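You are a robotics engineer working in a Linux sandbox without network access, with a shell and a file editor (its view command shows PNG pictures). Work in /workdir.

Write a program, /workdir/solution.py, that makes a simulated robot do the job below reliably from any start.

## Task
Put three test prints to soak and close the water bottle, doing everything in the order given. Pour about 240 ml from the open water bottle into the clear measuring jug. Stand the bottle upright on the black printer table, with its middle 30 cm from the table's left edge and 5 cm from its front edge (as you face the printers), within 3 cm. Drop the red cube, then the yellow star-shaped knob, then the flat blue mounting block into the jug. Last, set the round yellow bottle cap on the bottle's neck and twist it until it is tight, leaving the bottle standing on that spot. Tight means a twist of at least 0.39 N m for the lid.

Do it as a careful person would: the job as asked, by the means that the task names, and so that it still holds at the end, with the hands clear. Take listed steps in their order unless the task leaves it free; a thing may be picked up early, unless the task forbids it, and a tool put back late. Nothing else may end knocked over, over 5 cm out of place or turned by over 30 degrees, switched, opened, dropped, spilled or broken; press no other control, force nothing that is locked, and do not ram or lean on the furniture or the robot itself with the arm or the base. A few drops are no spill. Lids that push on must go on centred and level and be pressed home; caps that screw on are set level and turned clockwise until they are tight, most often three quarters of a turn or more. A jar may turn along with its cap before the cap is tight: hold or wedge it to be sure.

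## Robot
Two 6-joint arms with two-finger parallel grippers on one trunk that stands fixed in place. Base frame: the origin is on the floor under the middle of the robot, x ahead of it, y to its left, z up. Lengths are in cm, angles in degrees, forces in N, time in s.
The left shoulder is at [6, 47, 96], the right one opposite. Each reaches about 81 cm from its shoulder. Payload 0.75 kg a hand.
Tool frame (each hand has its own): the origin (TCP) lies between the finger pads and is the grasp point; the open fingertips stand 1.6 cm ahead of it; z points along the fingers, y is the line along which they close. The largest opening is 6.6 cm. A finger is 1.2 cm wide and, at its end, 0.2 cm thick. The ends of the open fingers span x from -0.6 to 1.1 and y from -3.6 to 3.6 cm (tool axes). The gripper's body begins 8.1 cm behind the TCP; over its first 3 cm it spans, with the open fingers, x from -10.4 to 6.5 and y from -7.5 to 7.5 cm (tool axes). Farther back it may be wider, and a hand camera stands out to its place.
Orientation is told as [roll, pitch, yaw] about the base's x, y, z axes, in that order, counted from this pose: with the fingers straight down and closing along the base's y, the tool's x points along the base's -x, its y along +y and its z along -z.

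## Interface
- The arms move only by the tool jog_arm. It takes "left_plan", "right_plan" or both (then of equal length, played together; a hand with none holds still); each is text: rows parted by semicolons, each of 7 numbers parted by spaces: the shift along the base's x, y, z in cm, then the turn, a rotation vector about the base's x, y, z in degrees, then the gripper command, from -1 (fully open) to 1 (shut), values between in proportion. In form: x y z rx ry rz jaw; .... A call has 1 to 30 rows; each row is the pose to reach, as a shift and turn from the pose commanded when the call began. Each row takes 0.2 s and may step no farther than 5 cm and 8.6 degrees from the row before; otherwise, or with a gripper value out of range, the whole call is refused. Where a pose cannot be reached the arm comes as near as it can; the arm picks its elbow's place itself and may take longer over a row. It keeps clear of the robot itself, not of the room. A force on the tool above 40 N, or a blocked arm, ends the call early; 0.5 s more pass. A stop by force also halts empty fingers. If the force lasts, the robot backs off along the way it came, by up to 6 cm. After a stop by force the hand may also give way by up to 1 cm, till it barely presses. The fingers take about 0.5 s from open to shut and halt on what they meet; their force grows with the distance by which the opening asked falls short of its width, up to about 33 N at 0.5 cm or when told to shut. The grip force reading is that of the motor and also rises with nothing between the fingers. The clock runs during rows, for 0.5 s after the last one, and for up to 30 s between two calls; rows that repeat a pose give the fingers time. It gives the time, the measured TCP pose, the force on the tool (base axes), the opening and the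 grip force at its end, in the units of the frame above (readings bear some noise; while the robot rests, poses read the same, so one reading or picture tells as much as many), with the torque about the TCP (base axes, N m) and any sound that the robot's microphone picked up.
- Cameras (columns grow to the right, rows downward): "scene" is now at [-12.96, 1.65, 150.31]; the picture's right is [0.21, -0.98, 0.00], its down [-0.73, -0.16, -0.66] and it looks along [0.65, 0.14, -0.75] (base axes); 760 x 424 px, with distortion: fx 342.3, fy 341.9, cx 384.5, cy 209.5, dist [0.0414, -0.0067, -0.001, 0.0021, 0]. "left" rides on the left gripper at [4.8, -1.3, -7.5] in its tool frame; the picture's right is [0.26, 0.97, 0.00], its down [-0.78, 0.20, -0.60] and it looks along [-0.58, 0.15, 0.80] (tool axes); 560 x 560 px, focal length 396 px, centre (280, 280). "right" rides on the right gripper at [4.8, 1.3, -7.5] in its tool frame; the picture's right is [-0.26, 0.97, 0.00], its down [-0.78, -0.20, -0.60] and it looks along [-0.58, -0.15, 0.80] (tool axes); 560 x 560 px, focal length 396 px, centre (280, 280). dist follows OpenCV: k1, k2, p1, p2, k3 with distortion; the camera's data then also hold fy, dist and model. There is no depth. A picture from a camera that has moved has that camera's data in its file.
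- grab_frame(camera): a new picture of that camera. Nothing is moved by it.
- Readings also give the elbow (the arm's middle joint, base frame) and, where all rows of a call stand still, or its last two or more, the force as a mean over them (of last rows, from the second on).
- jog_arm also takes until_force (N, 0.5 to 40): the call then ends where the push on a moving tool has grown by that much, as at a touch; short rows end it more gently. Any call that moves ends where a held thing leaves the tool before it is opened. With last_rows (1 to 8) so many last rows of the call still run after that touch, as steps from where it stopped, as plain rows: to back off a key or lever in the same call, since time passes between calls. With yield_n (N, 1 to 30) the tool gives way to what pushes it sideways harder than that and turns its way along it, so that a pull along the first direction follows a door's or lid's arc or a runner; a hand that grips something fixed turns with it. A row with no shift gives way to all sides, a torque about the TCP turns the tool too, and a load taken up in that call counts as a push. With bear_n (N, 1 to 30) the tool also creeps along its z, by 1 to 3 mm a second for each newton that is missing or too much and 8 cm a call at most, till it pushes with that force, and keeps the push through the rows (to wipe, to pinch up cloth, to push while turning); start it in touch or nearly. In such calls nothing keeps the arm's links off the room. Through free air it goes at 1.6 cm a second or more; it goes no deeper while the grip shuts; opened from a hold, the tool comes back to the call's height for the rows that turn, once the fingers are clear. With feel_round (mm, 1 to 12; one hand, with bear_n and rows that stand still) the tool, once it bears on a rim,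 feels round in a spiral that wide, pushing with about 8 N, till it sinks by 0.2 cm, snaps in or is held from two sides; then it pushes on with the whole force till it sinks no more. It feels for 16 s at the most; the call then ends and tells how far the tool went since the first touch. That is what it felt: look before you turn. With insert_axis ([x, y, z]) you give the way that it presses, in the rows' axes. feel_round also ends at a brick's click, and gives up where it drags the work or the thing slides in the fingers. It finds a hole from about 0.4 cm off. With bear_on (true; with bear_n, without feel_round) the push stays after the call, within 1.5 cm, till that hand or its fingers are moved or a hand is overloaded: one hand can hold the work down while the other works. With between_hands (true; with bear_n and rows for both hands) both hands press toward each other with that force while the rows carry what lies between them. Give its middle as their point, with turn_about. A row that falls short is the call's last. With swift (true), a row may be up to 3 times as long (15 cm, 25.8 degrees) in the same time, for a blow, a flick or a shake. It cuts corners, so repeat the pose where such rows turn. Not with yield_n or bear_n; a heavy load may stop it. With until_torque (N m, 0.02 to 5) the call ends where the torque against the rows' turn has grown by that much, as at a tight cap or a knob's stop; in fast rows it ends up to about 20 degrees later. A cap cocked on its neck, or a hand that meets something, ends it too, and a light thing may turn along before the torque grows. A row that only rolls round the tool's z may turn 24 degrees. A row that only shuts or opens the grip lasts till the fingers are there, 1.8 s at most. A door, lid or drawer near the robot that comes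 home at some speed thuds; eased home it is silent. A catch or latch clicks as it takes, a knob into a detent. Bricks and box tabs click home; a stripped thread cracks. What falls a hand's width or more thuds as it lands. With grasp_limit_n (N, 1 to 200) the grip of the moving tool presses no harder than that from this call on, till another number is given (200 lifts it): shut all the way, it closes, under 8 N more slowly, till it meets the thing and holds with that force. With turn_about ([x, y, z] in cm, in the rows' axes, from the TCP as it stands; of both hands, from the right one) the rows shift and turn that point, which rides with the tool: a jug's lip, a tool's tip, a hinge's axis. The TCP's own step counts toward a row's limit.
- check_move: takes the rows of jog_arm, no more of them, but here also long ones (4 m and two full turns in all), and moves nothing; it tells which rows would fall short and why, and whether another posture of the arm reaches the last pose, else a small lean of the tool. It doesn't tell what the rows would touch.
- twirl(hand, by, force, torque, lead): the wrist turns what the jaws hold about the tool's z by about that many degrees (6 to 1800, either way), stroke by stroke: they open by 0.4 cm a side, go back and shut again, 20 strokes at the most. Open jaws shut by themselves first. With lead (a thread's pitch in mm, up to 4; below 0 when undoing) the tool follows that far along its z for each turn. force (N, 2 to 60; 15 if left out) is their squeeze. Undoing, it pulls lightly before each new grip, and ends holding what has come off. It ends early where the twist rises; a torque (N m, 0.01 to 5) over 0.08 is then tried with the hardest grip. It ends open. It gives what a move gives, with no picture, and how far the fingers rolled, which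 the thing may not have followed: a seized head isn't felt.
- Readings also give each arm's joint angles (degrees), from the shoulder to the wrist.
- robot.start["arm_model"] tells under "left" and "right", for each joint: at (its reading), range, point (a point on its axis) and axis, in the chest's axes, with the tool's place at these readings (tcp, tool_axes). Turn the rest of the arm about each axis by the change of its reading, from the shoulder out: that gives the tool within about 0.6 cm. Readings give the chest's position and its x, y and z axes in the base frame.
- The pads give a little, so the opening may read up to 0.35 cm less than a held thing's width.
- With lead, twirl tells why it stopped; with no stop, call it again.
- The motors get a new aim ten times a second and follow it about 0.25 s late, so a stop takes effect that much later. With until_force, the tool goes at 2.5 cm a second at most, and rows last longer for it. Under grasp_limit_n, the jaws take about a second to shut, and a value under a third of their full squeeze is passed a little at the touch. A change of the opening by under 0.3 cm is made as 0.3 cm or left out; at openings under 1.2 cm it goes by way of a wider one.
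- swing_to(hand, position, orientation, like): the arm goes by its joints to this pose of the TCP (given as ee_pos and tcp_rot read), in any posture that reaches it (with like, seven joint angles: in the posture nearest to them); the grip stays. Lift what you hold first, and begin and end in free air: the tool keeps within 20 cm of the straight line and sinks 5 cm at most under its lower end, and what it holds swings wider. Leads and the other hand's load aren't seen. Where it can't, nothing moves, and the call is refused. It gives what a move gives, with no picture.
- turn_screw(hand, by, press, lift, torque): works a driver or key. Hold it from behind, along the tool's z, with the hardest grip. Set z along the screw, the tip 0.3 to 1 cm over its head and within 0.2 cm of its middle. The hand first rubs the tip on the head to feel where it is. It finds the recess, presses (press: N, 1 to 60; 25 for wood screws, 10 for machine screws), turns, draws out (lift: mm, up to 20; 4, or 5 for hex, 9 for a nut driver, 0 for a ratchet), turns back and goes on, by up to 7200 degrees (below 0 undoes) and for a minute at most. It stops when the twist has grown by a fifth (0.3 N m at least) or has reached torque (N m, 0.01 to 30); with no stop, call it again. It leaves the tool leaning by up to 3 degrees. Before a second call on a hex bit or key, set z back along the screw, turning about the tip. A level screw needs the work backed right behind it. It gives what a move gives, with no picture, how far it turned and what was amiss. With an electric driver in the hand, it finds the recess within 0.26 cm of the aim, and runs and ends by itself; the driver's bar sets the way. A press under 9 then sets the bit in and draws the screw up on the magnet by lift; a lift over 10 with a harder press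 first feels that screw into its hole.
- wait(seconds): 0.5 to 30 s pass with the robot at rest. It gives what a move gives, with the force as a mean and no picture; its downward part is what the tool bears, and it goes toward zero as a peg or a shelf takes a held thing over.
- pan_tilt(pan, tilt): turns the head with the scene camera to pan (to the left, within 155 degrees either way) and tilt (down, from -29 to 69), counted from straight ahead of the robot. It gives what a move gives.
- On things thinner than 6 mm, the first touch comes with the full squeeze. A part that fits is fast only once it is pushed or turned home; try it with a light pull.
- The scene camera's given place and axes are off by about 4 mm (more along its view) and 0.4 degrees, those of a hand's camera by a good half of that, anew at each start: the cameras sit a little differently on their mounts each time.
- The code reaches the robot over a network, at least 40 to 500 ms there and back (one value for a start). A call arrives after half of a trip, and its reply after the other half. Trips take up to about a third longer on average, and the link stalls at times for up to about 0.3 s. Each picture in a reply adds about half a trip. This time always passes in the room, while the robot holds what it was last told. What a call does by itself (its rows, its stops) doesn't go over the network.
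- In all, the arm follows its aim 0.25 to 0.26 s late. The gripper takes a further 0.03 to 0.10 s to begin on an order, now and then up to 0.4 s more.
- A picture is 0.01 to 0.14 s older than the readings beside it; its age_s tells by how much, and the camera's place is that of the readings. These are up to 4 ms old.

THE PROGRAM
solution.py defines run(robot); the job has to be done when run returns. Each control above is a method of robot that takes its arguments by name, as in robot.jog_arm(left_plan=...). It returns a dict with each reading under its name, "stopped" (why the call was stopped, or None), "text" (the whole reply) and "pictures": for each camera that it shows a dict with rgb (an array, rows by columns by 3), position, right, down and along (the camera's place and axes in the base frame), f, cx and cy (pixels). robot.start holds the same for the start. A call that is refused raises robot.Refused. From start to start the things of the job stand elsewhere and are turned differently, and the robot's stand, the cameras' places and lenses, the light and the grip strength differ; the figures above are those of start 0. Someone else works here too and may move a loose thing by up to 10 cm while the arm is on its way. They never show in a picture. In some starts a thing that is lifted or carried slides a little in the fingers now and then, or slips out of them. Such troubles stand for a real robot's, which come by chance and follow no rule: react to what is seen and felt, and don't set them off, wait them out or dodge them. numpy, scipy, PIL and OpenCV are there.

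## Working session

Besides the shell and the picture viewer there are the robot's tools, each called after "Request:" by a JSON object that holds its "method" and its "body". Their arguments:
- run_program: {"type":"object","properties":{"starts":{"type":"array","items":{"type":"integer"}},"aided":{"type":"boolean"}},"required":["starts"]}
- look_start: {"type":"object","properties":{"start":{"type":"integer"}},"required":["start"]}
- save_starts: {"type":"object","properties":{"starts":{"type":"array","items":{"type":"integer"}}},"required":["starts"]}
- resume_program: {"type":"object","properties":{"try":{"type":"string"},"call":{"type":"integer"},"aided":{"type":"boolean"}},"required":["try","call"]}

Start 0 reads:
time_s: 0.0
left_ee_pos: [28.11, 7.46, 111.07]
left_tcp_rot: [0.6, 0.2, 0.0]
left_contact_force: [-0.2, 1.4, -0.6]
left_wrist_torque: [0.0, -0.01, -0.01]
left_width: 6.6
left_finger_force: 0.0
left_joint angles: [60.8, 22.9, 0.0, 48.3, 0.0, 109.6, 60.7]
left_elbow: [14.4, 32.0, 121.32]
right_ee_pos: [25.82, -13.23, 114.57]
right_tcp_rot: [-0.5, 0.3, 0.0]
right_contact_force: [-0.2, 0.3, 0.1]
right_wrist_torque: [0.02, -0.05, -0.02]
right_width: 6.6
right_finger_force: 0.1
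right_joint angles: [59.6, 10.0, 0.0, 60.4, 0.1, 110.2, 59.5]
right_elbow: [11.61, -37.4, 124.49]
chest position: [0.01, -0.01, 96.0]
chest axes: [[1.0, -0.0002, 0.0], [0.0002, 1.0, 0.0], [0.0, 0.0, 1.0]]
head pan, tilt: [12.0, 48.6]
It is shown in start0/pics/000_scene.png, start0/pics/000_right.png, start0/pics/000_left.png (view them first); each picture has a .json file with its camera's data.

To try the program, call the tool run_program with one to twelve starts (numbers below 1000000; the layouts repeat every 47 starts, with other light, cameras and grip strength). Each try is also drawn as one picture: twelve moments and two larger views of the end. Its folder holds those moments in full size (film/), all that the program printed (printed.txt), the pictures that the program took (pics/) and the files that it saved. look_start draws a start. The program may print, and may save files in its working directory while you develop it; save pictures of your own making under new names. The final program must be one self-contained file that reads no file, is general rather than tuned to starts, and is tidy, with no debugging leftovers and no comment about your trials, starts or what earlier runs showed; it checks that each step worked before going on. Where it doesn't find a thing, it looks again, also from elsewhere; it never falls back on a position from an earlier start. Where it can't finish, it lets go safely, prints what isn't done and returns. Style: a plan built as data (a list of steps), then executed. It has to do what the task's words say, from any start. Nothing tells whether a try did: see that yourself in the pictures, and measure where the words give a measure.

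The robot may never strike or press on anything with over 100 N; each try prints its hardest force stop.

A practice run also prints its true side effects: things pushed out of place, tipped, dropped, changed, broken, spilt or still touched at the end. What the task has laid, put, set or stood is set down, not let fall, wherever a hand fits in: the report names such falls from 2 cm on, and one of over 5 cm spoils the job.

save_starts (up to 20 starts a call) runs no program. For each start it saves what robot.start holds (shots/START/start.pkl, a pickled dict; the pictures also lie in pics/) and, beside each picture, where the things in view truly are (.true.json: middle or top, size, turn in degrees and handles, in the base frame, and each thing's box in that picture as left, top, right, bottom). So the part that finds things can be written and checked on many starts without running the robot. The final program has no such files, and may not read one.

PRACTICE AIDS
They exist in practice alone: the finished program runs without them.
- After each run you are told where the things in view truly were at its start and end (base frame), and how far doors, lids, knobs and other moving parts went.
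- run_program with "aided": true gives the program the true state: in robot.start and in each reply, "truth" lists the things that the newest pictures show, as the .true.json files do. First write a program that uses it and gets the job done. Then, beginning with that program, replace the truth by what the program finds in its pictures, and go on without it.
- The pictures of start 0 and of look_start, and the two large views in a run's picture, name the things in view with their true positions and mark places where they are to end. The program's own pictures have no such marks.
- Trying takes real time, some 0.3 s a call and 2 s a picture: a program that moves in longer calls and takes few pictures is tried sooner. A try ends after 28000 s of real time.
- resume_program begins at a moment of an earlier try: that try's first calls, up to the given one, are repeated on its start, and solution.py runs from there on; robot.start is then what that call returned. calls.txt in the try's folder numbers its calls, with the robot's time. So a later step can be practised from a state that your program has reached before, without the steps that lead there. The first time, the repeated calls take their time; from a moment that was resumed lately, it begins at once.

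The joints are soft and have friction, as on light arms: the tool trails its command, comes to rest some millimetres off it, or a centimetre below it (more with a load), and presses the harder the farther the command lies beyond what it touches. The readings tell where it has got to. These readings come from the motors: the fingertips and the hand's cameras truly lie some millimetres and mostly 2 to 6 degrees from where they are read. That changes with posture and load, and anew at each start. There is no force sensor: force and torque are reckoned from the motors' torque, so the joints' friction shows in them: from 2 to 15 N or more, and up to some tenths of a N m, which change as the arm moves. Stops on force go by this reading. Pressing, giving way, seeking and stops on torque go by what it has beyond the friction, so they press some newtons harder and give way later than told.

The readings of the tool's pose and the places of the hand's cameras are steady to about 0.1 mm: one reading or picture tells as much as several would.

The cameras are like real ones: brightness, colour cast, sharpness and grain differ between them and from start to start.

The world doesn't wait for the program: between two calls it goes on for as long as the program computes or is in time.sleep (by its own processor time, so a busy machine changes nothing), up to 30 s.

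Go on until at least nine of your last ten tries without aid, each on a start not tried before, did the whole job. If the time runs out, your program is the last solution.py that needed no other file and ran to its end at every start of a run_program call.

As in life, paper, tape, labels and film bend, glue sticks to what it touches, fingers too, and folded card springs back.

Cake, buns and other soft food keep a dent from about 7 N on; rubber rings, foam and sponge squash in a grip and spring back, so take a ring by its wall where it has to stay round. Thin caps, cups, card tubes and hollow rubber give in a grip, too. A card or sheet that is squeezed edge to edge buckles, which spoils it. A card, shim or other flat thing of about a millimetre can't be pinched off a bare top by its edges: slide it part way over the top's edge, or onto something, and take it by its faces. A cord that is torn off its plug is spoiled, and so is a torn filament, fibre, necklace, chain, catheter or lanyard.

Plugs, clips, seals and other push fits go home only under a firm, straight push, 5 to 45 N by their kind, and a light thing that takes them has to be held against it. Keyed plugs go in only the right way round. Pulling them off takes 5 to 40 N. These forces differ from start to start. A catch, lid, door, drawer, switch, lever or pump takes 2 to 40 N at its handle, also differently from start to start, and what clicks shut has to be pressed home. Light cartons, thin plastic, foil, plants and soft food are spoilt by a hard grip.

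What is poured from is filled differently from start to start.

```bash
cd /workdir; ls -laR . | head -50; cat start0/pics/*.json; nproc; free -g; python3 -c "import cv2, scipy, numpy; print(cv2.__version__, scipy.__version__, numpy.__version__)"; pip list 2>/dev/null
```

```text
.:
total 16
drwxr-xr-x  4 agent agent 4096 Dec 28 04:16 .
drwxr-xr-x 22 root  root  4096 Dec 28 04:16 ..
drwxr-xr-x  2 agent agent 4096 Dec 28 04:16 pics
drwxr-xr-x  3 agent agent 4096 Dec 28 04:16 start0

./pics:
total 8
drwxr-xr-x 2 agent agent 4096 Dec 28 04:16 .
drwxr-xr-x 4 agent agent 4096 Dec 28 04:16 ..

./start0:
total 12
drwxr-xr-x 3 agent agent 4096 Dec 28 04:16 .
drwxr-xr-x 4 agent agent 4096 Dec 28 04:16 ..
drwxr-xr-x 2 agent agent 4096 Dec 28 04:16 pics

./start0/pics:
total 1540
drwxr-xr-x 2 agent agent   4096 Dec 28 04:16 .
drwxr-xr-x 3 agent agent   4096 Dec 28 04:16 ..
-rw-r--r-- 1 agent agent    195 Jan  1  1970 000_left.json
-rw-r--r-- 1 agent agent 596250 Jan  1  1970 000_left.png
-rw-r--r-- 1 agent agent    198 Jan  1  1970 000_right.json
-rw-r--r-- 1 agent agent 441424 Jan  1  1970 000_right.png
-rw-r--r-- 1 agent agent    272 Jan  1  1970 000_scene.json
-rw-r--r-- 1 agent agent 515733 Jan  1  1970 000_scene.png
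{"position": [23.32, 6.22, 118.58], "right": [-0.2558, 0.9667, 0.0129], "down": [0.7778, 0.1979, 0.5967], "along": [0.5742, 0.1626, -0.8024], "f": 395.7, "cx": 280.0, "cy": 280.0, "age_s": 0.102}{"position": [21.17, -11.86, 122.0], "right": [0.2548, 0.9669, -0.0081], "down": [0.7785, -0.2003, 0.5948], "along": [0.5736, -0.1579, -0.8038], "f": 395.7, "cx": 280.0, "cy": 280.0, "age_s": 0.105}{"position": [-12.96, 1.65, 150.31], "right": [0.2072, -0.9783, 0.0], "down": [-0.7335, -0.1553, -0.6617], "along": [0.6473, 0.1371, -0.7498], "f": 342.3, "cx": 384.5, "cy": 209.5, "fy": 341.9, "dist": [0.0414, -0.0067, -0.001, 0.0021, 0], "model": "radial", "age_s": 0.1}2
               total        used        free      shared  buff/cache   available
Mem:               3           0           3           0           0           3
Swap:              0           0           0
4.12.0 1.16.1 2.3.5
```

View /workdir/start0/pics/000_scene.png

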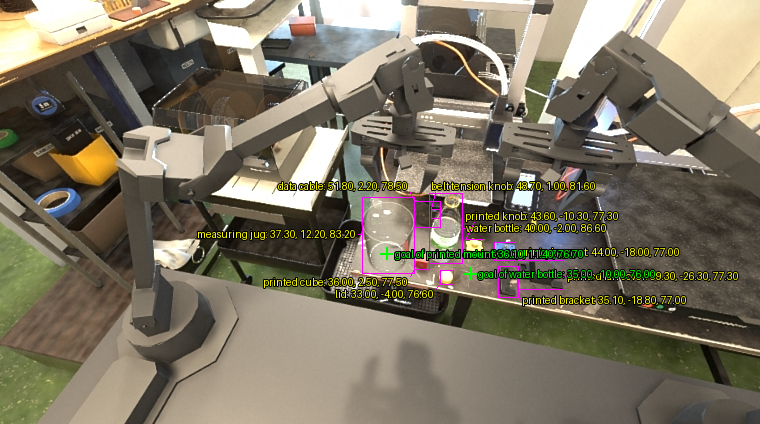

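View /workdir/start0/pics/000_right.png

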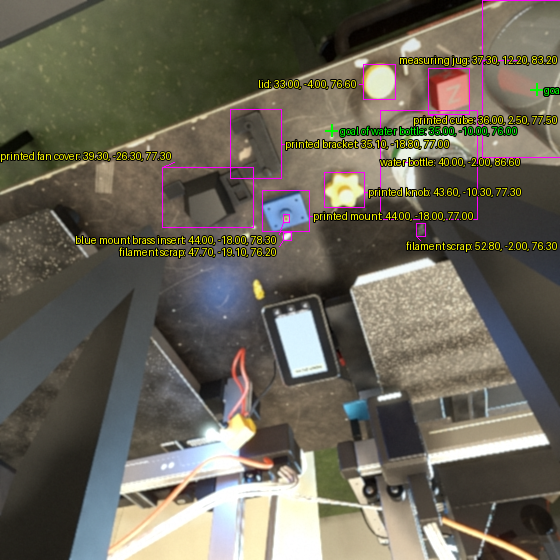

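View /workdir/start0/pics/000_left.png

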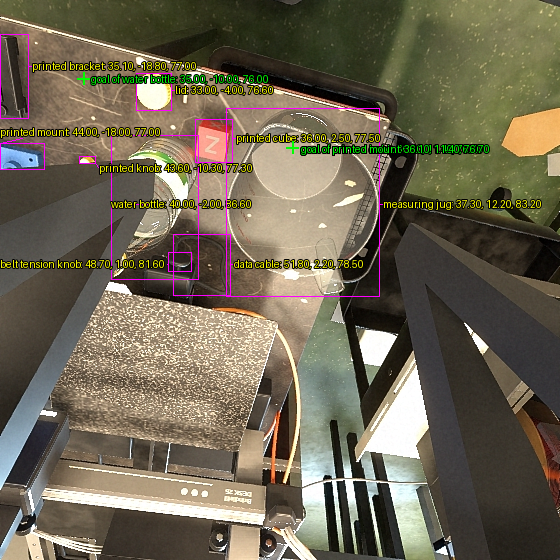

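Request:
{"method": "save_starts", "body": {"starts": [0,1,2,3,4,5,6,7,8,9,10,11,12,13,14,15,16,17,18,19]}}

```text
shots/0: start.pkl, pics/000_scene.true.json, pics/000_right.true.json, pics/000_left.true.json
shots/1: start.pkl, pics/000_scene.true.json, pics/000_right.true.json, pics/000_left.true.json
shots/2: start.pkl, pics/000_scene.true.json, pics/000_right.true.json, pics/000_left.true.json
shots/3: start.pkl, pics/000_scene.true.json, pics/000_right.true.json, pics/000_left.true.json
shots/4: start.pkl, pics/000_scene.true.json, pics/000_right.true.json, pics/000_left.true.json
shots/5: start.pkl, pics/000_scene.true.json, pics/000_right.true.json, pics/000_left.true.json
shots/6: start.pkl, pics/000_scene.true.json, pics/000_right.true.json, pics/000_left.true.json
shots/7: start.pkl, pics/000_scene.true.json, pics/000_right.true.json, pics/000_left.true.json
shots/8: start.pkl, pics/000_scene.true.json, pics/000_right.true.json, pics/000_left.true.json
shots/9: start.pkl, pics/000_scene.true.json, pics/000_right.true.json, pics/000_left.true.json
shots/10: start.pkl, pics/000_scene.true.json, pics/000_right.true.json, pics/000_left.true.json
shots/11: start.pkl, pics/000_scene.true.json, pics/000_right.true.json, pics/000_left.true.json
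shots/12: start.pkl, pics/000_scene.true.json, pics/000_right.true.json, pics/000_left.true.json
shots/13: start.pkl, pics/000_scene.true.json, pics/000_right.true.json, pics/000_left.true.json
shots/14: start.pkl, pics/000_scene.true.json, pics/000_right.true.json, pics/000_left.true.json
shots/15: start.pkl, pics/000_scene.true.json, pics/000_right.true.json, pics/000_left.true.json
shots/16: start.pkl, pics/000_scene.true.json, pics/000_right.true.json, pics/000_left.true.json
shots/17: start.pkl, pics/000_scene.true.json, pics/000_right.true.json, pics/000_left.true.json
shots/18: start.pkl, pics/000_scene.true.json, pics/000_right.true.json, pics/000_left.true.json
shots/19: start.pkl, pics/000_scene.true.json, pics/000_right.true.json, pics/000_left.true.json
```

Request:
{"method": "look_start", "body": {"start": 1}}

```text
time_s: 0.0
left_ee_pos: [27.49, 9.35, 111.13]
left_tcp_rot: [0.5, 0.2, -0.1]
left_contact_force: [0.5, -0.7, 0.1]
left_wrist_torque: [0.0, 0.05, -0.01]
left_width: 6.59
left_finger_force: 0.0
left_joint angles: [60.3, 17.6, 0.0, 56.4, 0.0, 106.7, 60.1]
left_elbow: [13.32, 34.18, 122.81]
right_ee_pos: [26.24, -12.33, 111.19]
right_tcp_rot: [-0.4, 0.2, 0.0]
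right_contact_force: [-0.5, 0.0, -1.1]
right_wrist_torque: [0.05, 0.02, 0.01]
right_width: 6.59
right_finger_force: 0.0
right_joint angles: [59.7, 10.0, 0.0, 67.2, 0.0, 103.3, 59.7]
right_elbow: [11.59, -37.4, 124.49]
chest position: [-0.0, 0.01, 95.99]
chest axes: [[1.0, 0.0, 0.0], [0.0, 1.0, 0.0], [0.0, 0.0, 1.0]]
head pan, tilt: [18.7, 58.3]
pictures: runs/002_start1/pics/000_scene.png, runs/002_start1/pics/000_right.png, runs/002_start1/pics/000_left.png
```

```bash
cd /workdir; ls -R shots/0 runs; cat shots/0/pics/000_scene.true.json; echo; python3 -c "
import pickle,pprint
d=pickle.load(open('shots/0/start.pkl','rb'))
for k,v in d.items():
    if k=='pictures':
        for c,p in v.items():
            print(c,{a:(b if a!='rgb' else b.shape) for a,b in p.items()})
    else: print(k,':',v)
"
```

```text
runs:
002_start1

runs/002_start1:
pics

runs/002_start1/pics:
000_left.json
000_left.png
000_right.json
000_right.png
000_scene.json
000_scene.png

shots/0:
pics
start.pkl

shots/0/pics:
000_left.json
000_left.png
000_left.true.json
000_right.json
000_right.png
000_right.true.json
000_scene.json
000_scene.png
000_scene.true.json
{"time_s": 0.0, "things": [{"name": "water bottle", "centre": [40.0, -2.0, 86.6], "size": [6.4, 6.4, 21.3], "yaw": -90.0, "tilt": 0, "foot_top_z": [76.0, 97.3], "box": [429, 193, 462, 263]}, {"name": "measuring jug", "centre": [37.3, 12.2, 83.2], "size": [17.3, 12.0, 14.5], "yaw": 34.0, "tilt": 0, "foot_top_z": [76.0, 90.5], "handles": [[43.9, 16.7, 84.0]], "box": [362, 197, 414, 273]}, {"name": "printer table", "top": [40.0, 3.0, 76.0], "size": [28.0, 16.0], "yaw": -90.0}, {"name": "printed cube", "centre": [36.0, 2.5, 77.5], "size": [3.0, 3.0, 3.0], "yaw": -90.0, "tilt": 0, "foot_top_z": [76.0, 79.0], "box": [414, 251, 429, 269]}, {"name":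 "printed knob", "centre": [43.6, -10.3, 77.3], "size": [4.8, 4.3, 2.6], "yaw": -49.0, "tilt": 0, "foot_top_z": [76.0, 78.6], "box": [465, 239, 483, 256]}, {"name": "printed mount", "centre": [44.0, -18.0, 77.0], "size": [5.0, 4.0, 2.0], "yaw": -90.0, "tilt": 0, "foot_top_z": [76.0, 78.0], "box": [494, 242, 515, 260]}, {"name": "lid", "centre": [33.0, -4.0, 76.6], "size": [3.2, 3.2, 1.3], "yaw": -90.0, "tilt": 0, "foot_top_z": [76.0, 77.3], "box": [440, 270, 453, 284]}, {"name": "belt tension knob", "centre": [48.7, 1.0, 81.6], "handles": [[48.5, 1.0, 81.6]], "moves": "turns", "axis": [1.0, 0.0, 0.0], "pivot": [49.6, 1.0, 81.6], "now": 150.0, "shut_open": [0.0, 180.0], "box": [431, 209, 440, 218]}, {"name": "printed bracket", "centre": [35.1, -18.8, 77.0], "size": [7.2, 4.5, 2.0], "yaw": 2.0, "tilt": 0, "foot_top_z": [76.0, 78.0], "box": [498, 266, 518, 297]}, {"name": "data cable", "centre": [51.8, 2.2, 78.5], "corners": [[58.6, -3.3, 79.2], [51.6, 7.0, 81.3], [48.5, 4.2, 76.4], [58.6, -3.3, 79.2]], "top_z": 81.9, "box": [414, 201, 440, 227]}, {"name": "blue mount brass insert", "centre": [44.0, -18.0, 78.3], "moves": "slides", "axis": [0.0, 0.0, -1.0], "now": -0.0, "shut_open": [0.0, 0.6]}, {"name": "printed fan cover", "centre": [39.3, -26.3, 77.3], "size": [9.6, 7.4, 2.7], "yaw": -85.0, "tilt": 0, "foot_top_z": [76.0, 78.7], "box": [517, 260, 563, 289]}, {"name": "filament scrap", "centre": [52.8, -2.0, 76.3], "size": [1.8, 0.8, 0.6], "yaw": -20.0, "tilt": 0, "foot_top_z": [76.0, 76.6]}, {"name": "filament scrap", "centre": [47.7, -19.1, 76.2], "size": [1.2, 0.6, 0.5], "yaw": -70.0, "tilt": 0, "foot_top_z": [76.0, 76.5]}]}
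stopped : None
text : time_s: 0.0
left_ee_pos: [28.11, 7.46, 111.07]
left_tcp_rot: [0.6, 0.2, 0.0]
left_contact_force: [-0.2, 1.4, -0.6]
left_wrist_torque: [0.0, -0.01, -0.01]
left_width: 6.6
left_finger_force: 0.0
left_joint angles: [60.8, 22.9, 0.0, 48.3, 0.0, 109.6, 60.7]
left_elbow: [14.4, 32.0, 121.32]
right_ee_pos: [25.82, -13.23, 114.57]
right_tcp_rot: [-0.5, 0.3, 0.0]
right_contact_force: [-0.2, 0.3, 0.1]
right_wrist_torque: [0.02, -0.05, -0.02]
right_width: 6.6
right_finger_force: 0.1
right_joint angles: [59.6, 10.0, 0.0, 60.4, 0.1, 110.2, 59.5]
right_elbow: [11.61, -37.4, 124.49]
chest position: [0.01, -0.01, 96.0]
chest axes: [[1.0, -0.0002, 0.0], [0.0002, 1.0, 0.0], [0.0, 0.0, 1.0]]
head pan, tilt: [12.0, 48.6]
time_s : 0.0
left_ee_pos : [28.11, 7.46, 111.07]
left_tcp_rot : [0.6, 0.2, 0.0]
left_contact_force : [-0.2, 1.4, -0.6]
left_wrist_torque : [0.0, -0.01, -0.01]
left_width : 6.6
left_finger_force : 0.0
left_joint angles : [60.8, 22.9, 0.0, 48.3, 0.0, 109.6, 60.7]
left_elbow : [14.4, 32.0, 121.32]
right_ee_pos : [25.82, -13.23, 114.57]
right_tcp_rot : [-0.5, 0.3, 0.0]
right_contact_force : [-0.2, 0.3, 0.1]
right_wrist_torque : [0.02, -0.05, -0.02]
right_width : 6.6
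right_finger_force : 0.1
right_joint angles : [59.6, 10.0, 0.0, 60.4, 0.1, 110.2, 59.5]
right_elbow : [11.61, -37.4, 124.49]
chest position : [0.01, -0.01, 96.0]
chest axes : [[1.0, -0.0002, 0.0], [0.0002, 1.0, 0.0], [0.0, 0.0, 1.0]]
head pan, tilt : [12.0, 48.6]
scene {'position': array([-12.96,   1.65, 150.31]), 'right': array([ 0.2072, -0.9783,  0.    ]), 'down': array([-0.7335, -0.1553, -0.6617]), 'along': array([ 0.6473,  0.1371, -0.7498]), 'f': 342.3, 'cx': 384.5, 'cy': 209.5, 'fy': 341.9, 'dist': array([ 0.0414, -0.0067, -0.001 ,  0.0021,  0.    ]), 'model': 'radial', 'age_s': 0.1, 'rgb': (424, 760, 3)}
right {'position': array([ 21.17, -11.86, 122.  ]), 'right': array([ 0.2548,  0.9669, -0.0081]), 'down': array([ 0.7785, -0.2003,  0.5948]), 'along': array([ 0.5736, -0.1579, -0.8038]), 'f': 395.7, 'cx': 280.0, 'cy': 280.0, 'age_s': 0.105, 'rgb': (560, 560, 3)}
left {'position': array([ 23.32,   6.22, 118.58]), 'right': array([-0.2558,  0.9667,  0.0129]), 'down': array([0.7778, 0.1979, 0.5967]), 'along': array([ 0.5742,  0.1626, -0.8024]), 'f': 395.7, 'cx': 280.0, 'cy': 280.0, 'age_s': 0.102, 'rgb': (560, 560, 3)}
arm_model : {'left': {'at': [60.83, 22.86, 0.0, 48.27, -0.05, 109.55, 60.75], 'range': [[-175.0, 175.0], [-104.0, 70.0], [0.0, 0.0], [2.0, 178.0], [-175.0, 175.0], [-105.0, 126.0], [-175.0, 175.0]], 'point': [[6.0, 47.0, -4.8], [6.0, 47.0, 0.0], [6.0, 47.0, 0.0], [14.35, 32.03, 25.33], [23.58, 15.51, 31.8], [28.19, 7.25, 35.04], [28.14, 7.36, 24.56]], 'axis': [[0.0, 0.0, -1.0], [0.8732, 0.4874, 0.0], [0.0, 0.0, 0.0], [0.8732, 0.4874, 0.0], [-0.4612, 0.8262, -0.3235], [0.873, 0.4877, 0.0008], [0.0051, -0.0107, 0.9999]], 'slides': [False, False, False, False, False, False, False], 'tcp': [28.1, 7.46, 15.06], 'tool_axes': [[-1.0, 0.0003, 0.0043], [0.0004, 0.9999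, 0.0107], [-0.0043, 0.0107, -0.9999]]}, 'right': {'at': [59.58, 10.03, 0.0, 60.42, 0.05, 110.16, 59.5], 'range': [[-175.0, 175.0], [-104.0, 70.0], [0.0, 0.0], [2.0, 178.0], [-175.0, 175.0], [-105.0, 126.0], [-175.0, 175.0]], 'point': [[6.0, -47.0, -4.81], [6.0, -47.0, 0.0], [6.0, -47.0, 0.0], [11.62, -37.44, 28.5], [21.16, -21.18, 35.19], [25.93, -13.06, 38.54], [25.87, -13.15, 28.07]], 'axis': [[0.0, 0.0, 1.0], [-0.8623, 0.5064, 0.0], [0.0, 0.0, 0.0], [-0.8623, 0.5064, 0.0], [0.4772, 0.8126, 0.3345], [-0.8625, 0.5061, 0.0008], [-0.0061, -0.0088, -0.9999]], 'slides': [False, False, False, False, False, False, False], 'tcp': [25.82, -13.23, 18.57], 'tool_axes': [[-1.0, -0.0009, 0.0053], [-0.001, 1.0, -0.0088], [-0.0053, -0.0088, -0.9999]]}}
```

View /workdir/runs/002_start1/pics/000_scene.png

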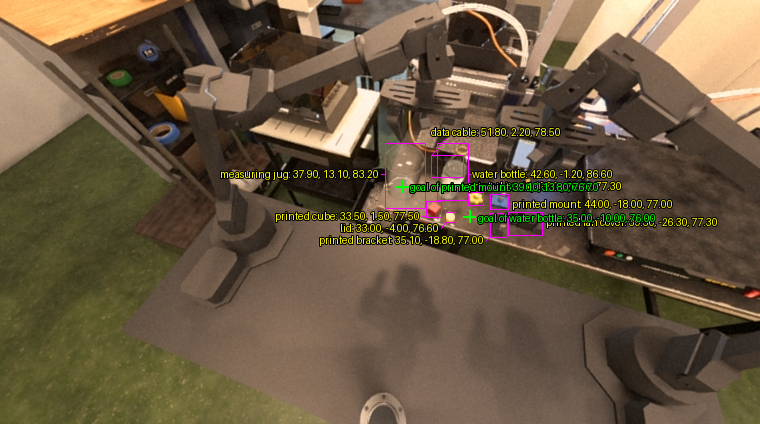

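Request:
{"method": "save_starts", "body": {"starts": [20,21,22,23,24,25,26,27,28,29,30,31,32,33,34,35,36,37,38,39]}}

```text
shots/20: start.pkl, pics/000_scene.true.json, pics/000_right.true.json, pics/000_left.true.json
shots/21: start.pkl, pics/000_scene.true.json, pics/000_right.true.json, pics/000_left.true.json
shots/22: start.pkl, pics/000_scene.true.json, pics/000_right.true.json, pics/000_left.true.json
shots/23: start.pkl, pics/000_scene.true.json, pics/000_right.true.json, pics/000_left.true.json
shots/24: start.pkl, pics/000_scene.true.json, pics/000_right.true.json, pics/000_left.true.json
shots/25: start.pkl, pics/000_scene.true.json, pics/000_right.true.json, pics/000_left.true.json
shots/26: start.pkl, pics/000_scene.true.json, pics/000_right.true.json, pics/000_left.true.json
shots/27: start.pkl, pics/000_scene.true.json, pics/000_right.true.json, pics/000_left.true.json
shots/28: start.pkl, pics/000_scene.true.json, pics/000_right.true.json, pics/000_left.true.json
shots/29: start.pkl, pics/000_scene.true.json, pics/000_right.true.json, pics/000_left.true.json
shots/30: start.pkl, pics/000_scene.true.json, pics/000_right.true.json, pics/000_left.true.json
shots/31: start.pkl, pics/000_scene.true.json, pics/000_right.true.json, pics/000_left.true.json
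shots/32: start.pkl, pics/000_scene.true.json, pics/000_right.true.json, pics/000_left.true.json
shots/33: start.pkl, pics/000_scene.true.json, pics/000_right.true.json, pics/000_left.true.json
shots/34: start.pkl, pics/000_scene.true.json, pics/000_right.true.json, pics/000_left.true.json
shots/35: start.pkl, pics/000_scene.true.json, pics/000_right.true.json, pics/000_left.true.json
shots/36: start.pkl, pics/000_scene.true.json, pics/000_right.true.json, pics/000_left.true.json
shots/37: start.pkl, pics/000_scene.true.json, pics/000_right.true.json, pics/000_left.true.json
shots/38: start.pkl, pics/000_scene.true.json, pics/000_right.true.json, pics/000_left.true.json
shots/39: start.pkl, pics/000_scene.true.json, pics/000_right.true.json, pics/000_left.true.json
```

Request:
{"method": "save_starts", "body": {"starts": [40,41,42,43,44,45,46,47,48,49,50,94,95,141]}}

```text
shots/40: start.pkl, pics/000_scene.true.json, pics/000_right.true.json, pics/000_left.true.json
shots/41: start.pkl, pics/000_scene.true.json, pics/000_right.true.json, pics/000_left.true.json
shots/42: start.pkl, pics/000_scene.true.json, pics/000_right.true.json, pics/000_left.true.json
shots/43: start.pkl, pics/000_scene.true.json, pics/000_right.true.json, pics/000_left.true.json
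shots/44: start.pkl, pics/000_scene.true.json, pics/000_right.true.json, pics/000_left.true.json
shots/45: start.pkl, pics/000_scene.true.json, pics/000_right.true.json, pics/000_left.true.json
shots/46: start.pkl, pics/000_scene.true.json, pics/000_right.true.json, pics/000_left.true.json
shots/47: start.pkl, pics/000_scene.true.json, pics/000_right.true.json, pics/000_left.true.json
shots/48: start.pkl, pics/000_scene.true.json, pics/000_right.true.json, pics/000_left.true.json
shots/49: start.pkl, pics/000_scene.true.json, pics/000_right.true.json, pics/000_left.true.json
shots/50: start.pkl, pics/000_scene.true.json, pics/000_right.true.json, pics/000_left.true.json
shots/94: start.pkl, pics/000_scene.true.json, pics/000_right.true.json, pics/000_left.true.json
shots/95: start.pkl, pics/000_scene.true.json, pics/000_right.true.json, pics/000_left.true.json
shots/141: start.pkl, pics/000_scene.true.json, pics/000_right.true.json, pics/000_left.true.json
```

```bash
cd /workdir; cat > tab.py <<'E'
import json,glob,pickle,os
for s in sorted(int(x) for x in os.listdir('shots')):
    T={}
    for c in ['scene','left','right']:
        for t in json.load(open(f'shots/{s}/pics/000_{c}.true.json'))['things']:
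            T.setdefault(t['name'],t)
    d=pickle.load(open(f'shots/{s}/start.pkl','rb'))
    o=f'{s:3d} '
    for n in ['water bottle','measuring jug','printed cube','printed knob','printed mount','lid','printed bracket','printer table']:
        t=T.get(n)
        if not t: o+=' '*18+'|';continue
        c=t.get('centre',t.get('top'))
        o+=f"{c[0]:5.1f} {c[1]:5.1f} {t['yaw']:5.0f} |"
    print(o, T['water bottle']['size'],T['measuring jug']['size'], T['printer table']['top'][2], d['head pan, tilt'])
E
python3 tab.py
```

```text
  0  40.0  -2.0   -90 | 37.3  12.2    34 | 36.0   2.5   -90 | 43.6 -10.3   -49 | 44.0 -18.0   -90 | 33.0  -4.0   -90 | 35.1 -18.8     2 | 40.0   3.0   -90 | [6.4, 6.4, 21.3] [17.3, 12.0, 14.5] 76.0 [12.0, 48.6]
  1  42.6  -1.2    82 | 37.9  13.1  -151 | 33.5   1.5   159 | 42.8 -10.5    17 | 44.0 -18.0   -90 | 33.0  -4.0   -90 | 35.1 -18.8     2 | 40.0   3.0   -90 | [6.4, 6.4, 21.3] [17.3, 12.0, 14.5] 76.0 [18.7, 58.3]
  2  43.4  -3.1   163 | 37.0  14.5    -7 | 32.6   3.4    98 | 44.0 -11.0   -90 | 44.0 -18.0   -90 | 33.0  -4.0   -90 | 35.1 -18.8     2 | 40.0   3.0   -90 | [6.4, 6.4, 21.3] [17.3, 12.0, 14.5] 76.0 [-15.9, 48.4]
  3  44.3  -6.3   -82 | 37.4   9.1    19 | 33.7  -3.5   -49 | 43.4 -14.9   157 | 44.0 -23.0   -90 | 33.0  -9.0   -90 | 35.1 -23.8     2 | 40.0  -2.0   -90 | [6.4, 6.4, 21.3] [17.3, 12.0, 14.5] 76.0 [-8.2, 43.3]
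  4  39.1   1.2     7 | 32.6  20.4   170 | 33.0  10.4  -123 | 39.0  -6.0   -90 | 39.0 -13.0   -90 | 28.0   1.0   -90 | 30.1 -13.8     2 | 35.0   8.0   -90 | [6.4, 6.4, 21.3] [17.3, 12.0, 14.5] 76.0 [4.0, 50.9]
  5  40.0  -2.0   -90 | 37.2  12.3   -34 | 32.4   2.1  -149 | 44.0 -11.0   -90 | 44.0 -18.0   -90 | 33.0  -4.0   -90 | 35.1 -18.8     2 | 40.0   3.0   -90 | [6.4, 6.4, 21.3] [17.3, 12.0, 14.5] 76.0 [4.2, 53.3]
  6  43.5  -8.6  -179 | 37.3   9.5   -14 | 32.0  -3.0  -149 | 43.4 -16.5   170 | 44.0 -23.0   -90 | 33.0  -9.0   -90 | 35.1 -23.8     2 | 40.0  -2.0   -90 | [6.4, 6.4, 21.3] [17.3, 12.0, 14.5] 76.0 [-6.4, 57.9]
  7  40.0  -7.0   -90 | 37.3  10.0    15 | 34.0  -3.1     2 | 44.0 -16.0   -90 | 44.0 -23.0   -90 | 33.0  -9.0   -90 | 35.1 -23.8     2 | 40.0  -2.0   -90 | [6.4, 6.4, 21.3] [17.3, 12.0, 14.5] 76.0 [18.5, 53.8]
  8  42.7  -2.2   125 | 37.5  13.1  -138 | 33.5   2.4   -64 | 43.1 -10.4  -178 | 44.0 -16.7    98 | 33.0  -4.0   -90 | 35.1 -18.8     2 | 40.0   3.0   -90 | [6.4, 6.4, 21.3] [17.3, 12.0, 14.5] 76.0 [8.5, 43.8]
  9  36.9   5.1   150 | 32.2  18.1    48 | 26.8   8.0  -135 | 39.7  -5.1  -113 | 39.0 -13.0   -90 | 28.0   1.0   -90 | 30.1 -13.8     2 | 35.0   8.0   -90 | [6.4, 6.4, 21.3] [17.3, 12.0, 14.5] 76.0 [-3.3, 47.7]
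 10  37.8  -6.6   176 | 32.0   8.4   -31 | 31.0  -2.5   -90 | 38.4 -15.4    72 | 39.0 -23.0   -90 | 28.0  -9.0   -90 | 30.1 -23.8     2 | 35.0  -2.0   -90 | [6.4, 6.4, 21.3] [17.3, 12.0, 14.5] 76.0 [1.4, 49.3]
 11  35.0   3.0   -90 | 33.4  19.6   165 | 31.0   7.5   -90 | 37.8  -5.4   -52 | 39.0 -13.0   -90 | 28.0   1.0   -90 | 30.1 -13.8     2 | 35.0   8.0   -90 | [6.4, 6.4, 21.3] [17.3, 12.0, 14.5] 76.0 [18.0, 51.2]
 12  41.2   5.5   130 | 36.9  19.1   146 | 32.0   7.3    75 | 44.0  -6.0   -90 | 44.0 -13.0   -90 | 33.0   1.0   -90 | 35.1 -13.8     2 | 40.0   8.0   -90 | [6.4, 6.4, 21.3] [17.3, 12.0, 14.5] 76.0 [14.6, 59.8]
 13  49.6   1.3   -87 | 41.2  12.5     4 | 41.0   2.5   -90 | 49.8 -10.0    28 | 49.0 -18.0   -90 | 38.0  -4.0   -90 | 40.1 -18.8     2 | 45.0   3.0   -90 | [6.4, 6.4, 21.3] [17.3, 12.0, 14.5] 76.0 [13.5, 40.5]
 14  42.3   0.2    51 | 37.6  12.9   138 | 33.9   2.3  -173 | 45.8 -10.7    80 | 44.0 -18.0   -90 | 33.0  -4.0   -90 | 35.1 -18.8     2 | 40.0   3.0   -90 | [6.4, 6.4, 21.3] [17.3, 12.0, 14.5] 76.0 [-15.8, 46.1]
 15  44.2  -1.3   -12 | 35.9  13.8  -175 | 33.2   2.3    10 | 44.0 -11.0   -90 | 44.0 -18.0   -90 | 33.0  -4.0   -90 | 35.1 -18.8     2 | 40.0   3.0   -90 | [6.4, 6.4, 21.3] [17.3, 12.0, 14.5] 76.0 [-11.1, 52.5]
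 16  40.0  -2.0   -90 | 36.4  13.4  -158 | 32.8   2.1  -176 | 42.5  -9.2    91 | 43.0 -16.0    81 | 33.0  -4.0   -90 | 35.1 -18.8     2 | 40.0   3.0   -90 | [6.4, 6.4, 21.3] [17.3, 12.0, 14.5] 76.0 [-15.4, 58.2]
 17  48.9   8.4   165 | 42.4  19.2    12 | 37.8   9.6   -29 | 49.0  -6.0   -90 | 49.0 -13.0   -90 | 38.0   1.0   -90 | 40.1 -13.8     2 | 45.0   8.0   -90 | [6.4, 6.4, 21.3] [17.3, 12.0, 14.5] 76.0 [14.4, 52.9]
 18  43.6   7.0   -74 | 37.1  17.1    55 | 32.5   7.6    53 | 44.9  -6.0   -26 | 44.0 -13.0   -90 | 33.0   1.0   -90 | 35.1 -13.8     2 | 40.0   8.0   -90 | [6.4, 6.4, 21.3] [17.3, 12.0, 14.5] 76.0 [10.1, 48.8]
 19  43.2  -0.6   -93 | 37.2  13.2   154 | 32.2   2.7     3 | 44.0 -11.0   -90 | 44.0 -18.0   -90 | 33.0  -4.0   -90 | 35.1 -18.8     2 | 40.0   3.0   -90 | [6.4, 6.4, 21.3] [17.3, 12.0, 14.5] 76.0 [12.7, 45.6]
 20  45.0   3.0   -90 | 41.5  19.3    15 | 41.0   7.5   -90 | 48.0  -4.7    56 | 49.0 -13.0   -90 | 38.0   1.0   -90 | 40.1 -13.8     2 | 45.0   8.0   -90 | [6.4, 6.4, 21.3] [17.3, 12.0, 14.5] 76.0 [-2.3, 49.3]
 21  43.0   3.3    72 | 39.3  21.1     3 | 39.4  11.1   -18 | 44.5  -5.0   -22 | 44.0 -13.0   -90 | 33.0   1.0   -90 | 35.1 -13.8     2 | 40.0   8.0   -90 | [6.4, 6.4, 21.3] [17.3, 12.0, 14.5] 76.0 [17.1, 42.5]
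 22  44.1   7.3  -175 | 34.0  18.9    91 | 32.0   7.6  -146 | 43.8  -4.5   164 | 44.0 -13.0   -90 | 33.0   1.0   -90 | 35.1 -13.8     2 | 40.0   8.0   -90 | [6.4, 6.4, 21.3] [17.3, 12.0, 14.5] 76.0 [-0.1, 55.4]
 23  41.2  -0.7    29 | 39.7  14.6    93 | 32.5   1.7  -101 | 45.2 -10.2   -94 | 44.0 -18.0   -90 | 33.0  -4.0   -90 | 35.1 -18.8     2 | 40.0   3.0   -90 | [6.4, 6.4, 21.3] [17.3, 12.0, 14.5] 76.0 [0.3, 45.3]
 24  40.0  -7.0   -90 | 36.6   7.4    13 | 36.0  -2.5   -90 | 43.3 -16.2  -102 | 44.0 -23.0   -90 | 33.0  -9.0   -90 | 35.1 -23.8     2 | 40.0  -2.0   -90 | [6.4, 6.4, 21.3] [17.3, 12.0, 14.5] 76.0 [10.5, 62.7]
 25  38.6   6.4   -97 | 32.6  19.9   166 | 28.2   8.7   -67 | 38.3  -3.1   144 | 39.0 -13.0   -90 | 28.0   1.0   -90 | 30.1 -13.8     2 | 35.0   8.0   -90 | [6.4, 6.4, 21.3] [17.3, 12.0, 14.5] 76.0 [2.9, 57.2]
 26  48.4  -2.4    93 | 41.7  12.5    57 | 38.1   1.8   101 | 49.0 -11.0   -90 | 49.0 -18.0   -90 | 38.0  -4.0   -90 | 40.1 -18.8     2 | 45.0   3.0   -90 | [6.4, 6.4, 21.3] [17.3, 12.0, 14.5] 76.0 [9.3, 53.8]
 27  38.2   4.3    49 | 32.1  20.3  -170 | 28.1   6.0  -144 | 39.8  -4.5  -101 | 39.0 -13.0   -90 | 28.0   1.0   -90 | 30.1 -13.8     2 | 35.0   8.0   -90 | [6.4, 6.4, 21.3] [17.3, 12.0, 14.5] 76.0 [21.7, 50.2]
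 28  38.8  -1.4    99 | 33.4  14.0   171 | 27.3   1.5  -157 | 40.1 -10.1   172 | 39.0 -18.0   -90 | 28.0  -4.0   -90 | 30.1 -18.8     2 | 35.0   3.0   -90 | [6.4, 6.4, 21.3] [17.3, 12.0, 14.5] 76.0 [0.9, 53.3]
 29  40.6  -3.6    92 | 38.7  14.2    92 | 32.4   3.8   -42 | 44.8 -11.2   165 | 44.0 -18.0   -90 | 33.0  -4.0   -90 | 35.1 -18.8     2 | 40.0   3.0   -90 | [6.4, 6.4, 21.3] [17.3, 12.0, 14.5] 76.0 [6.1, 45.1]
 30  38.9  -2.5    95 | 33.3  13.2   130 | 29.0   2.1   136 | 40.2 -11.1   -60 | 39.0 -18.0   -90 | 28.0  -4.0   -90 | 30.1 -18.8     2 | 35.0   3.0   -90 | [6.4, 6.4, 21.3] [17.3, 12.0, 14.5] 76.0 [-16.2, 52.3]
 31  38.9  -7.0    90 | 32.2   8.7   148 | 29.0  -4.1   105 | 36.5 -15.3    91 | 39.0 -23.0   -90 | 28.0  -9.0   -90 | 30.1 -23.8     2 | 35.0  -2.0   -90 | [6.4, 6.4, 21.3] [17.3, 12.0, 14.5] 76.0 [-10.4, 58.4]
 32  38.3  -3.3   108 | 32.8   7.6   165 | 29.7  -0.1  -103 | 40.6 -16.0     0 | 39.0 -23.0   -90 | 28.0  -9.0   -90 | 30.1 -23.8     2 | 35.0  -2.0   -90 | [6.4, 6.4, 21.3] [17.3, 12.0, 14.5] 76.0 [-10.9, 58.1]
 33  43.5  -2.3   158 | 36.0  10.9  -108 | 43.7   5.6    -2 | 44.0 -11.0   -90 | 44.0 -18.0   -90 | 33.0  -4.0   -90 | 35.1 -18.8     2 | 40.0   3.0   -90 | [6.4, 6.4, 21.3] [17.3, 12.0, 14.5] 76.0 [-17.5, 49.8]
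 34  43.5  -0.4   -72 | 36.8  11.3    43 | 32.1   3.2  -143 | 45.6 -10.6   -93 | 44.0 -18.0   -90 | 33.0  -4.0   -90 | 35.1 -18.8     2 | 40.0   3.0   -90 | [6.4, 6.4, 21.3] [17.3, 12.0, 14.5] 76.0 [11.9, 60.8]
 35  43.4  -1.9  -129 | 40.5  14.2    86 | 32.0   3.2   -76 | 44.0 -11.0   -90 | 44.0 -18.0   -90 | 33.0  -4.0   -90 | 35.1 -18.8     2 | 40.0   3.0   -90 | [6.4, 6.4, 21.3] [17.3, 12.0, 14.5] 76.0 [23.7, 59.2]
 36  38.0   5.1   177 | 32.3  17.5    33 | 31.4   5.8    98 | 40.1  -5.2   -11 | 39.0 -13.0   -90 | 28.0   1.0   -90 | 30.1 -13.8     2 | 35.0   8.0   -90 | [6.4, 6.4, 21.3] [17.3, 12.0, 14.5] 76.0 [4.0, 46.7]
 37  44.0  -2.8    -2 | 35.8  13.4    93 | 36.3   3.8   -80 | 44.0 -11.0   -90 | 44.0 -18.0   -90 | 33.0  -4.0   -90 | 35.1 -18.8     2 | 40.0   3.0   -90 | [6.4, 6.4, 21.3] [17.3, 12.0, 14.5] 76.0 [-11.9, 53.7]
 38  43.2   5.5  -129 | 36.3  18.4   -15 | 33.1   8.0  -109 | 44.0  -6.0   -90 | 44.0 -13.0   -90 | 33.0   1.0   -90 | 35.1 -13.8     2 | 40.0   8.0   -90 | [6.4, 6.4, 21.3] [17.3, 12.0, 14.5] 76.0 [-12.4, 50.5]
 39  40.0  -2.0   -90 | 38.7  14.4   -90 | 32.8   2.4   110 | 42.1  -9.9   103 | 44.0 -18.0   -90 | 33.0  -4.0   -90 | 35.1 -18.8     2 | 40.0   3.0   -90 | [6.4, 6.4, 21.3] [17.3, 12.0, 14.5] 76.0 [15.9, 49.9]
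 40  45.8   4.7  -146 | 39.1  18.3    88 | 37.2   6.4    48 | 47.9  -5.3    97 | 49.3 -12.4   169 | 38.0   1.0   -90 | 40.1 -13.8     2 | 45.0   8.0   -90 | [6.4, 6.4, 21.3] [17.3, 12.0, 14.5] 76.0 [-1.9, 57.6]
 41  42.9  -3.1   179 | 34.6   9.3   -95 | 35.1  -1.6   -16 | 44.0 -16.0   -90 | 44.0 -23.0   -90 | 33.0  -9.0   -90 | 35.1 -23.8     2 | 40.0  -2.0   -90 | [6.4, 6.4, 21.3] [17.3, 12.0, 14.5] 76.0 [-8.7, 43.7]
 42  35.0   3.0   -90 | 31.7  18.0    53 | 27.9   6.7   -18 | 37.1  -5.4    68 | 39.0 -13.0   -90 | 28.0   1.0   -90 | 30.1 -13.8     2 | 35.0   8.0   -90 | [6.4, 6.4, 21.3] [17.3, 12.0, 14.5] 76.0 [-4.6, 56.2]
 43  40.0   3.0   -90 | 36.1  18.6   110 | 33.3   5.8   -92 | 43.2  -4.6    37 | 43.5 -11.8   178 | 33.0   1.0   -90 | 35.1 -13.8     2 | 40.0   8.0   -90 | [6.4, 6.4, 21.3] [17.3, 12.0, 14.5] 76.0 [6.1, 60.9]
 44  44.0   1.5     5 | 34.8  12.1    99 | 34.7   2.1   120 | 45.3 -10.8  -100 | 44.0 -18.0   -90 | 33.0  -4.0   -90 | 35.1 -18.8     2 | 40.0   3.0   -90 | [6.4, 6.4, 21.3] [17.3, 12.0, 14.5] 76.0 [17.3, 53.0]
 45  40.0  -7.0   -90 | 36.4   9.0    21 | 35.3  -0.6  -108 | 42.6 -14.1    92 | 44.0 -23.0   -90 | 33.0  -9.0   -90 | 35.1 -23.8     2 | 40.0  -2.0   -90 | [6.4, 6.4, 21.3] [17.3, 12.0, 14.5] 76.0 [-13.5, 62.2]
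 46  40.0  -7.0   -90 | 37.6   8.6   -33 | 36.0  -2.5   -90 | 45.2 -14.7   -42 | 44.0 -23.0   -90 | 33.0  -9.0   -90 | 35.1 -23.8     2 | 40.0  -2.0   -90 | [6.4, 6.4, 21.3] [17.3, 12.0, 14.5] 76.0 [-22.2, 58.6]
 47  40.0  -2.0   -90 | 37.3  12.2    34 | 36.0   2.5   -90 | 43.6 -10.3   -49 | 44.0 -18.0   -90 | 33.0  -4.0   -90 | 35.1 -18.8     2 | 40.0   3.0   -90 | [6.4, 6.4, 21.3] [17.3, 12.0, 14.5] 76.0 [-17.6, 54.0]
 48  42.6  -1.2    82 | 37.9  13.1  -151 | 33.5   1.5   159 | 42.8 -10.5    17 | 44.0 -18.0   -90 | 33.0  -4.0   -90 | 35.1 -18.8     2 | 40.0   3.0   -90 | [6.4, 6.4, 21.3] [17.3, 12.0, 14.5] 76.0 [22.4, 56.0]
 49  43.4  -3.1   163 | 37.0  14.5    -7 | 32.6   3.4    98 | 44.0 -11.0   -90 | 44.0 -18.0   -90 | 33.0  -4.0   -90 | 35.1 -18.8     2 | 40.0   3.0   -90 | [6.4, 6.4, 21.3] [17.3, 12.0, 14.5] 76.0 [-9.5, 53.9]
 50  44.3  -6.3   -82 | 37.4   9.1    19 | 33.7  -3.5   -49 | 43.4 -14.9   157 | 44.0 -23.0   -90 | 33.0  -9.0   -90 | 35.1 -23.8     2 | 40.0  -2.0   -90 | [6.4, 6.4, 21.3] [17.3, 12.0, 14.5] 76.0 [-1.1, 56.4]
 94  40.0  -2.0   -90 | 37.3  12.2    34 | 36.0   2.5   -90 | 43.6 -10.3   -49 | 44.0 -18.0   -90 | 33.0  -4.0   -90 | 35.1 -18.8     2 | 40.0   3.0   -90 | [6.4, 6.4, 21.3] [17.3, 12.0, 14.5] 76.0 [18.3, 47.9]
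 95  42.6  -1.2    82 | 37.9  13.1  -151 | 33.5   1.5   159 | 42.8 -10.5    17 | 44.0 -18.0   -90 | 33.0  -4.0   -90 | 35.1 -18.8     2 | 40.0   3.0   -90 | [6.4, 6.4, 21.3] [17.3, 12.0, 14.5] 76.0 [4.5, 56.3]
141  40.0  -2.0   -90 | 37.3  12.2    34 | 36.0   2.5   -90 | 43.6 -10.3   -49 | 44.0 -18.0   -90 | 33.0  -4.0   -90 | 35.1 -18.8     2 | 40.0   3.0   -90 | [6.4, 6.4, 21.3] [17.3, 12.0, 14.5] 76.0 [-7.2, 55.1]
```

```bash
cd /workdir; cat > mont.py <<'E'
import sys,cv2,numpy as np
def mont(files,cols,out,scale=1,crop=None):
    ims=[]
    for f in files:
        im=cv2.imread(f) if isinstance(f,str) else f
        if crop: im=im[crop[1]:crop[3],crop[0]:crop[2]]
        im=cv2.resize(im,None,fx=scale,fy=scale,interpolation=cv2.INTER_CUBIC if scale>1 else cv2.INTER_AREA)
        ims.append(im)
    h=max(i.shape[0] for i in ims);w=max(i.shape[1] for i in ims)
    rows=(len(ims)+cols-1)//cols
    M=np.zeros((rows*h,cols*w,3),np.uint8)
    for k,im in enumerate(ims):
        M[k//cols*h:k//cols*h+im.shape[0],k%cols*w:k%cols*w+im.shape[1]]=im
    cv2.imwrite(out,M)
if __name__=='__main__':
    mont(sys.argv[4:],int(sys.argv[1]),sys.argv[3],float(sys.argv[2]))
E
mkdir -p v; python3 -c "
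from mont import *
mont(['shots/0/pics/000_scene.png'],1,'v/a.png',4,(300,120,620,330))
mont([f'shots/{s}/pics/000_left.png' for s in (1,2,3,4,13,33)],3,'v/b.png',1)
mont([f'shots/{s}/pics/000_scene.png' for s in (2,3,4,13,33,46)],2,'v/c.png',1)
"
```

```text
(no output)
```

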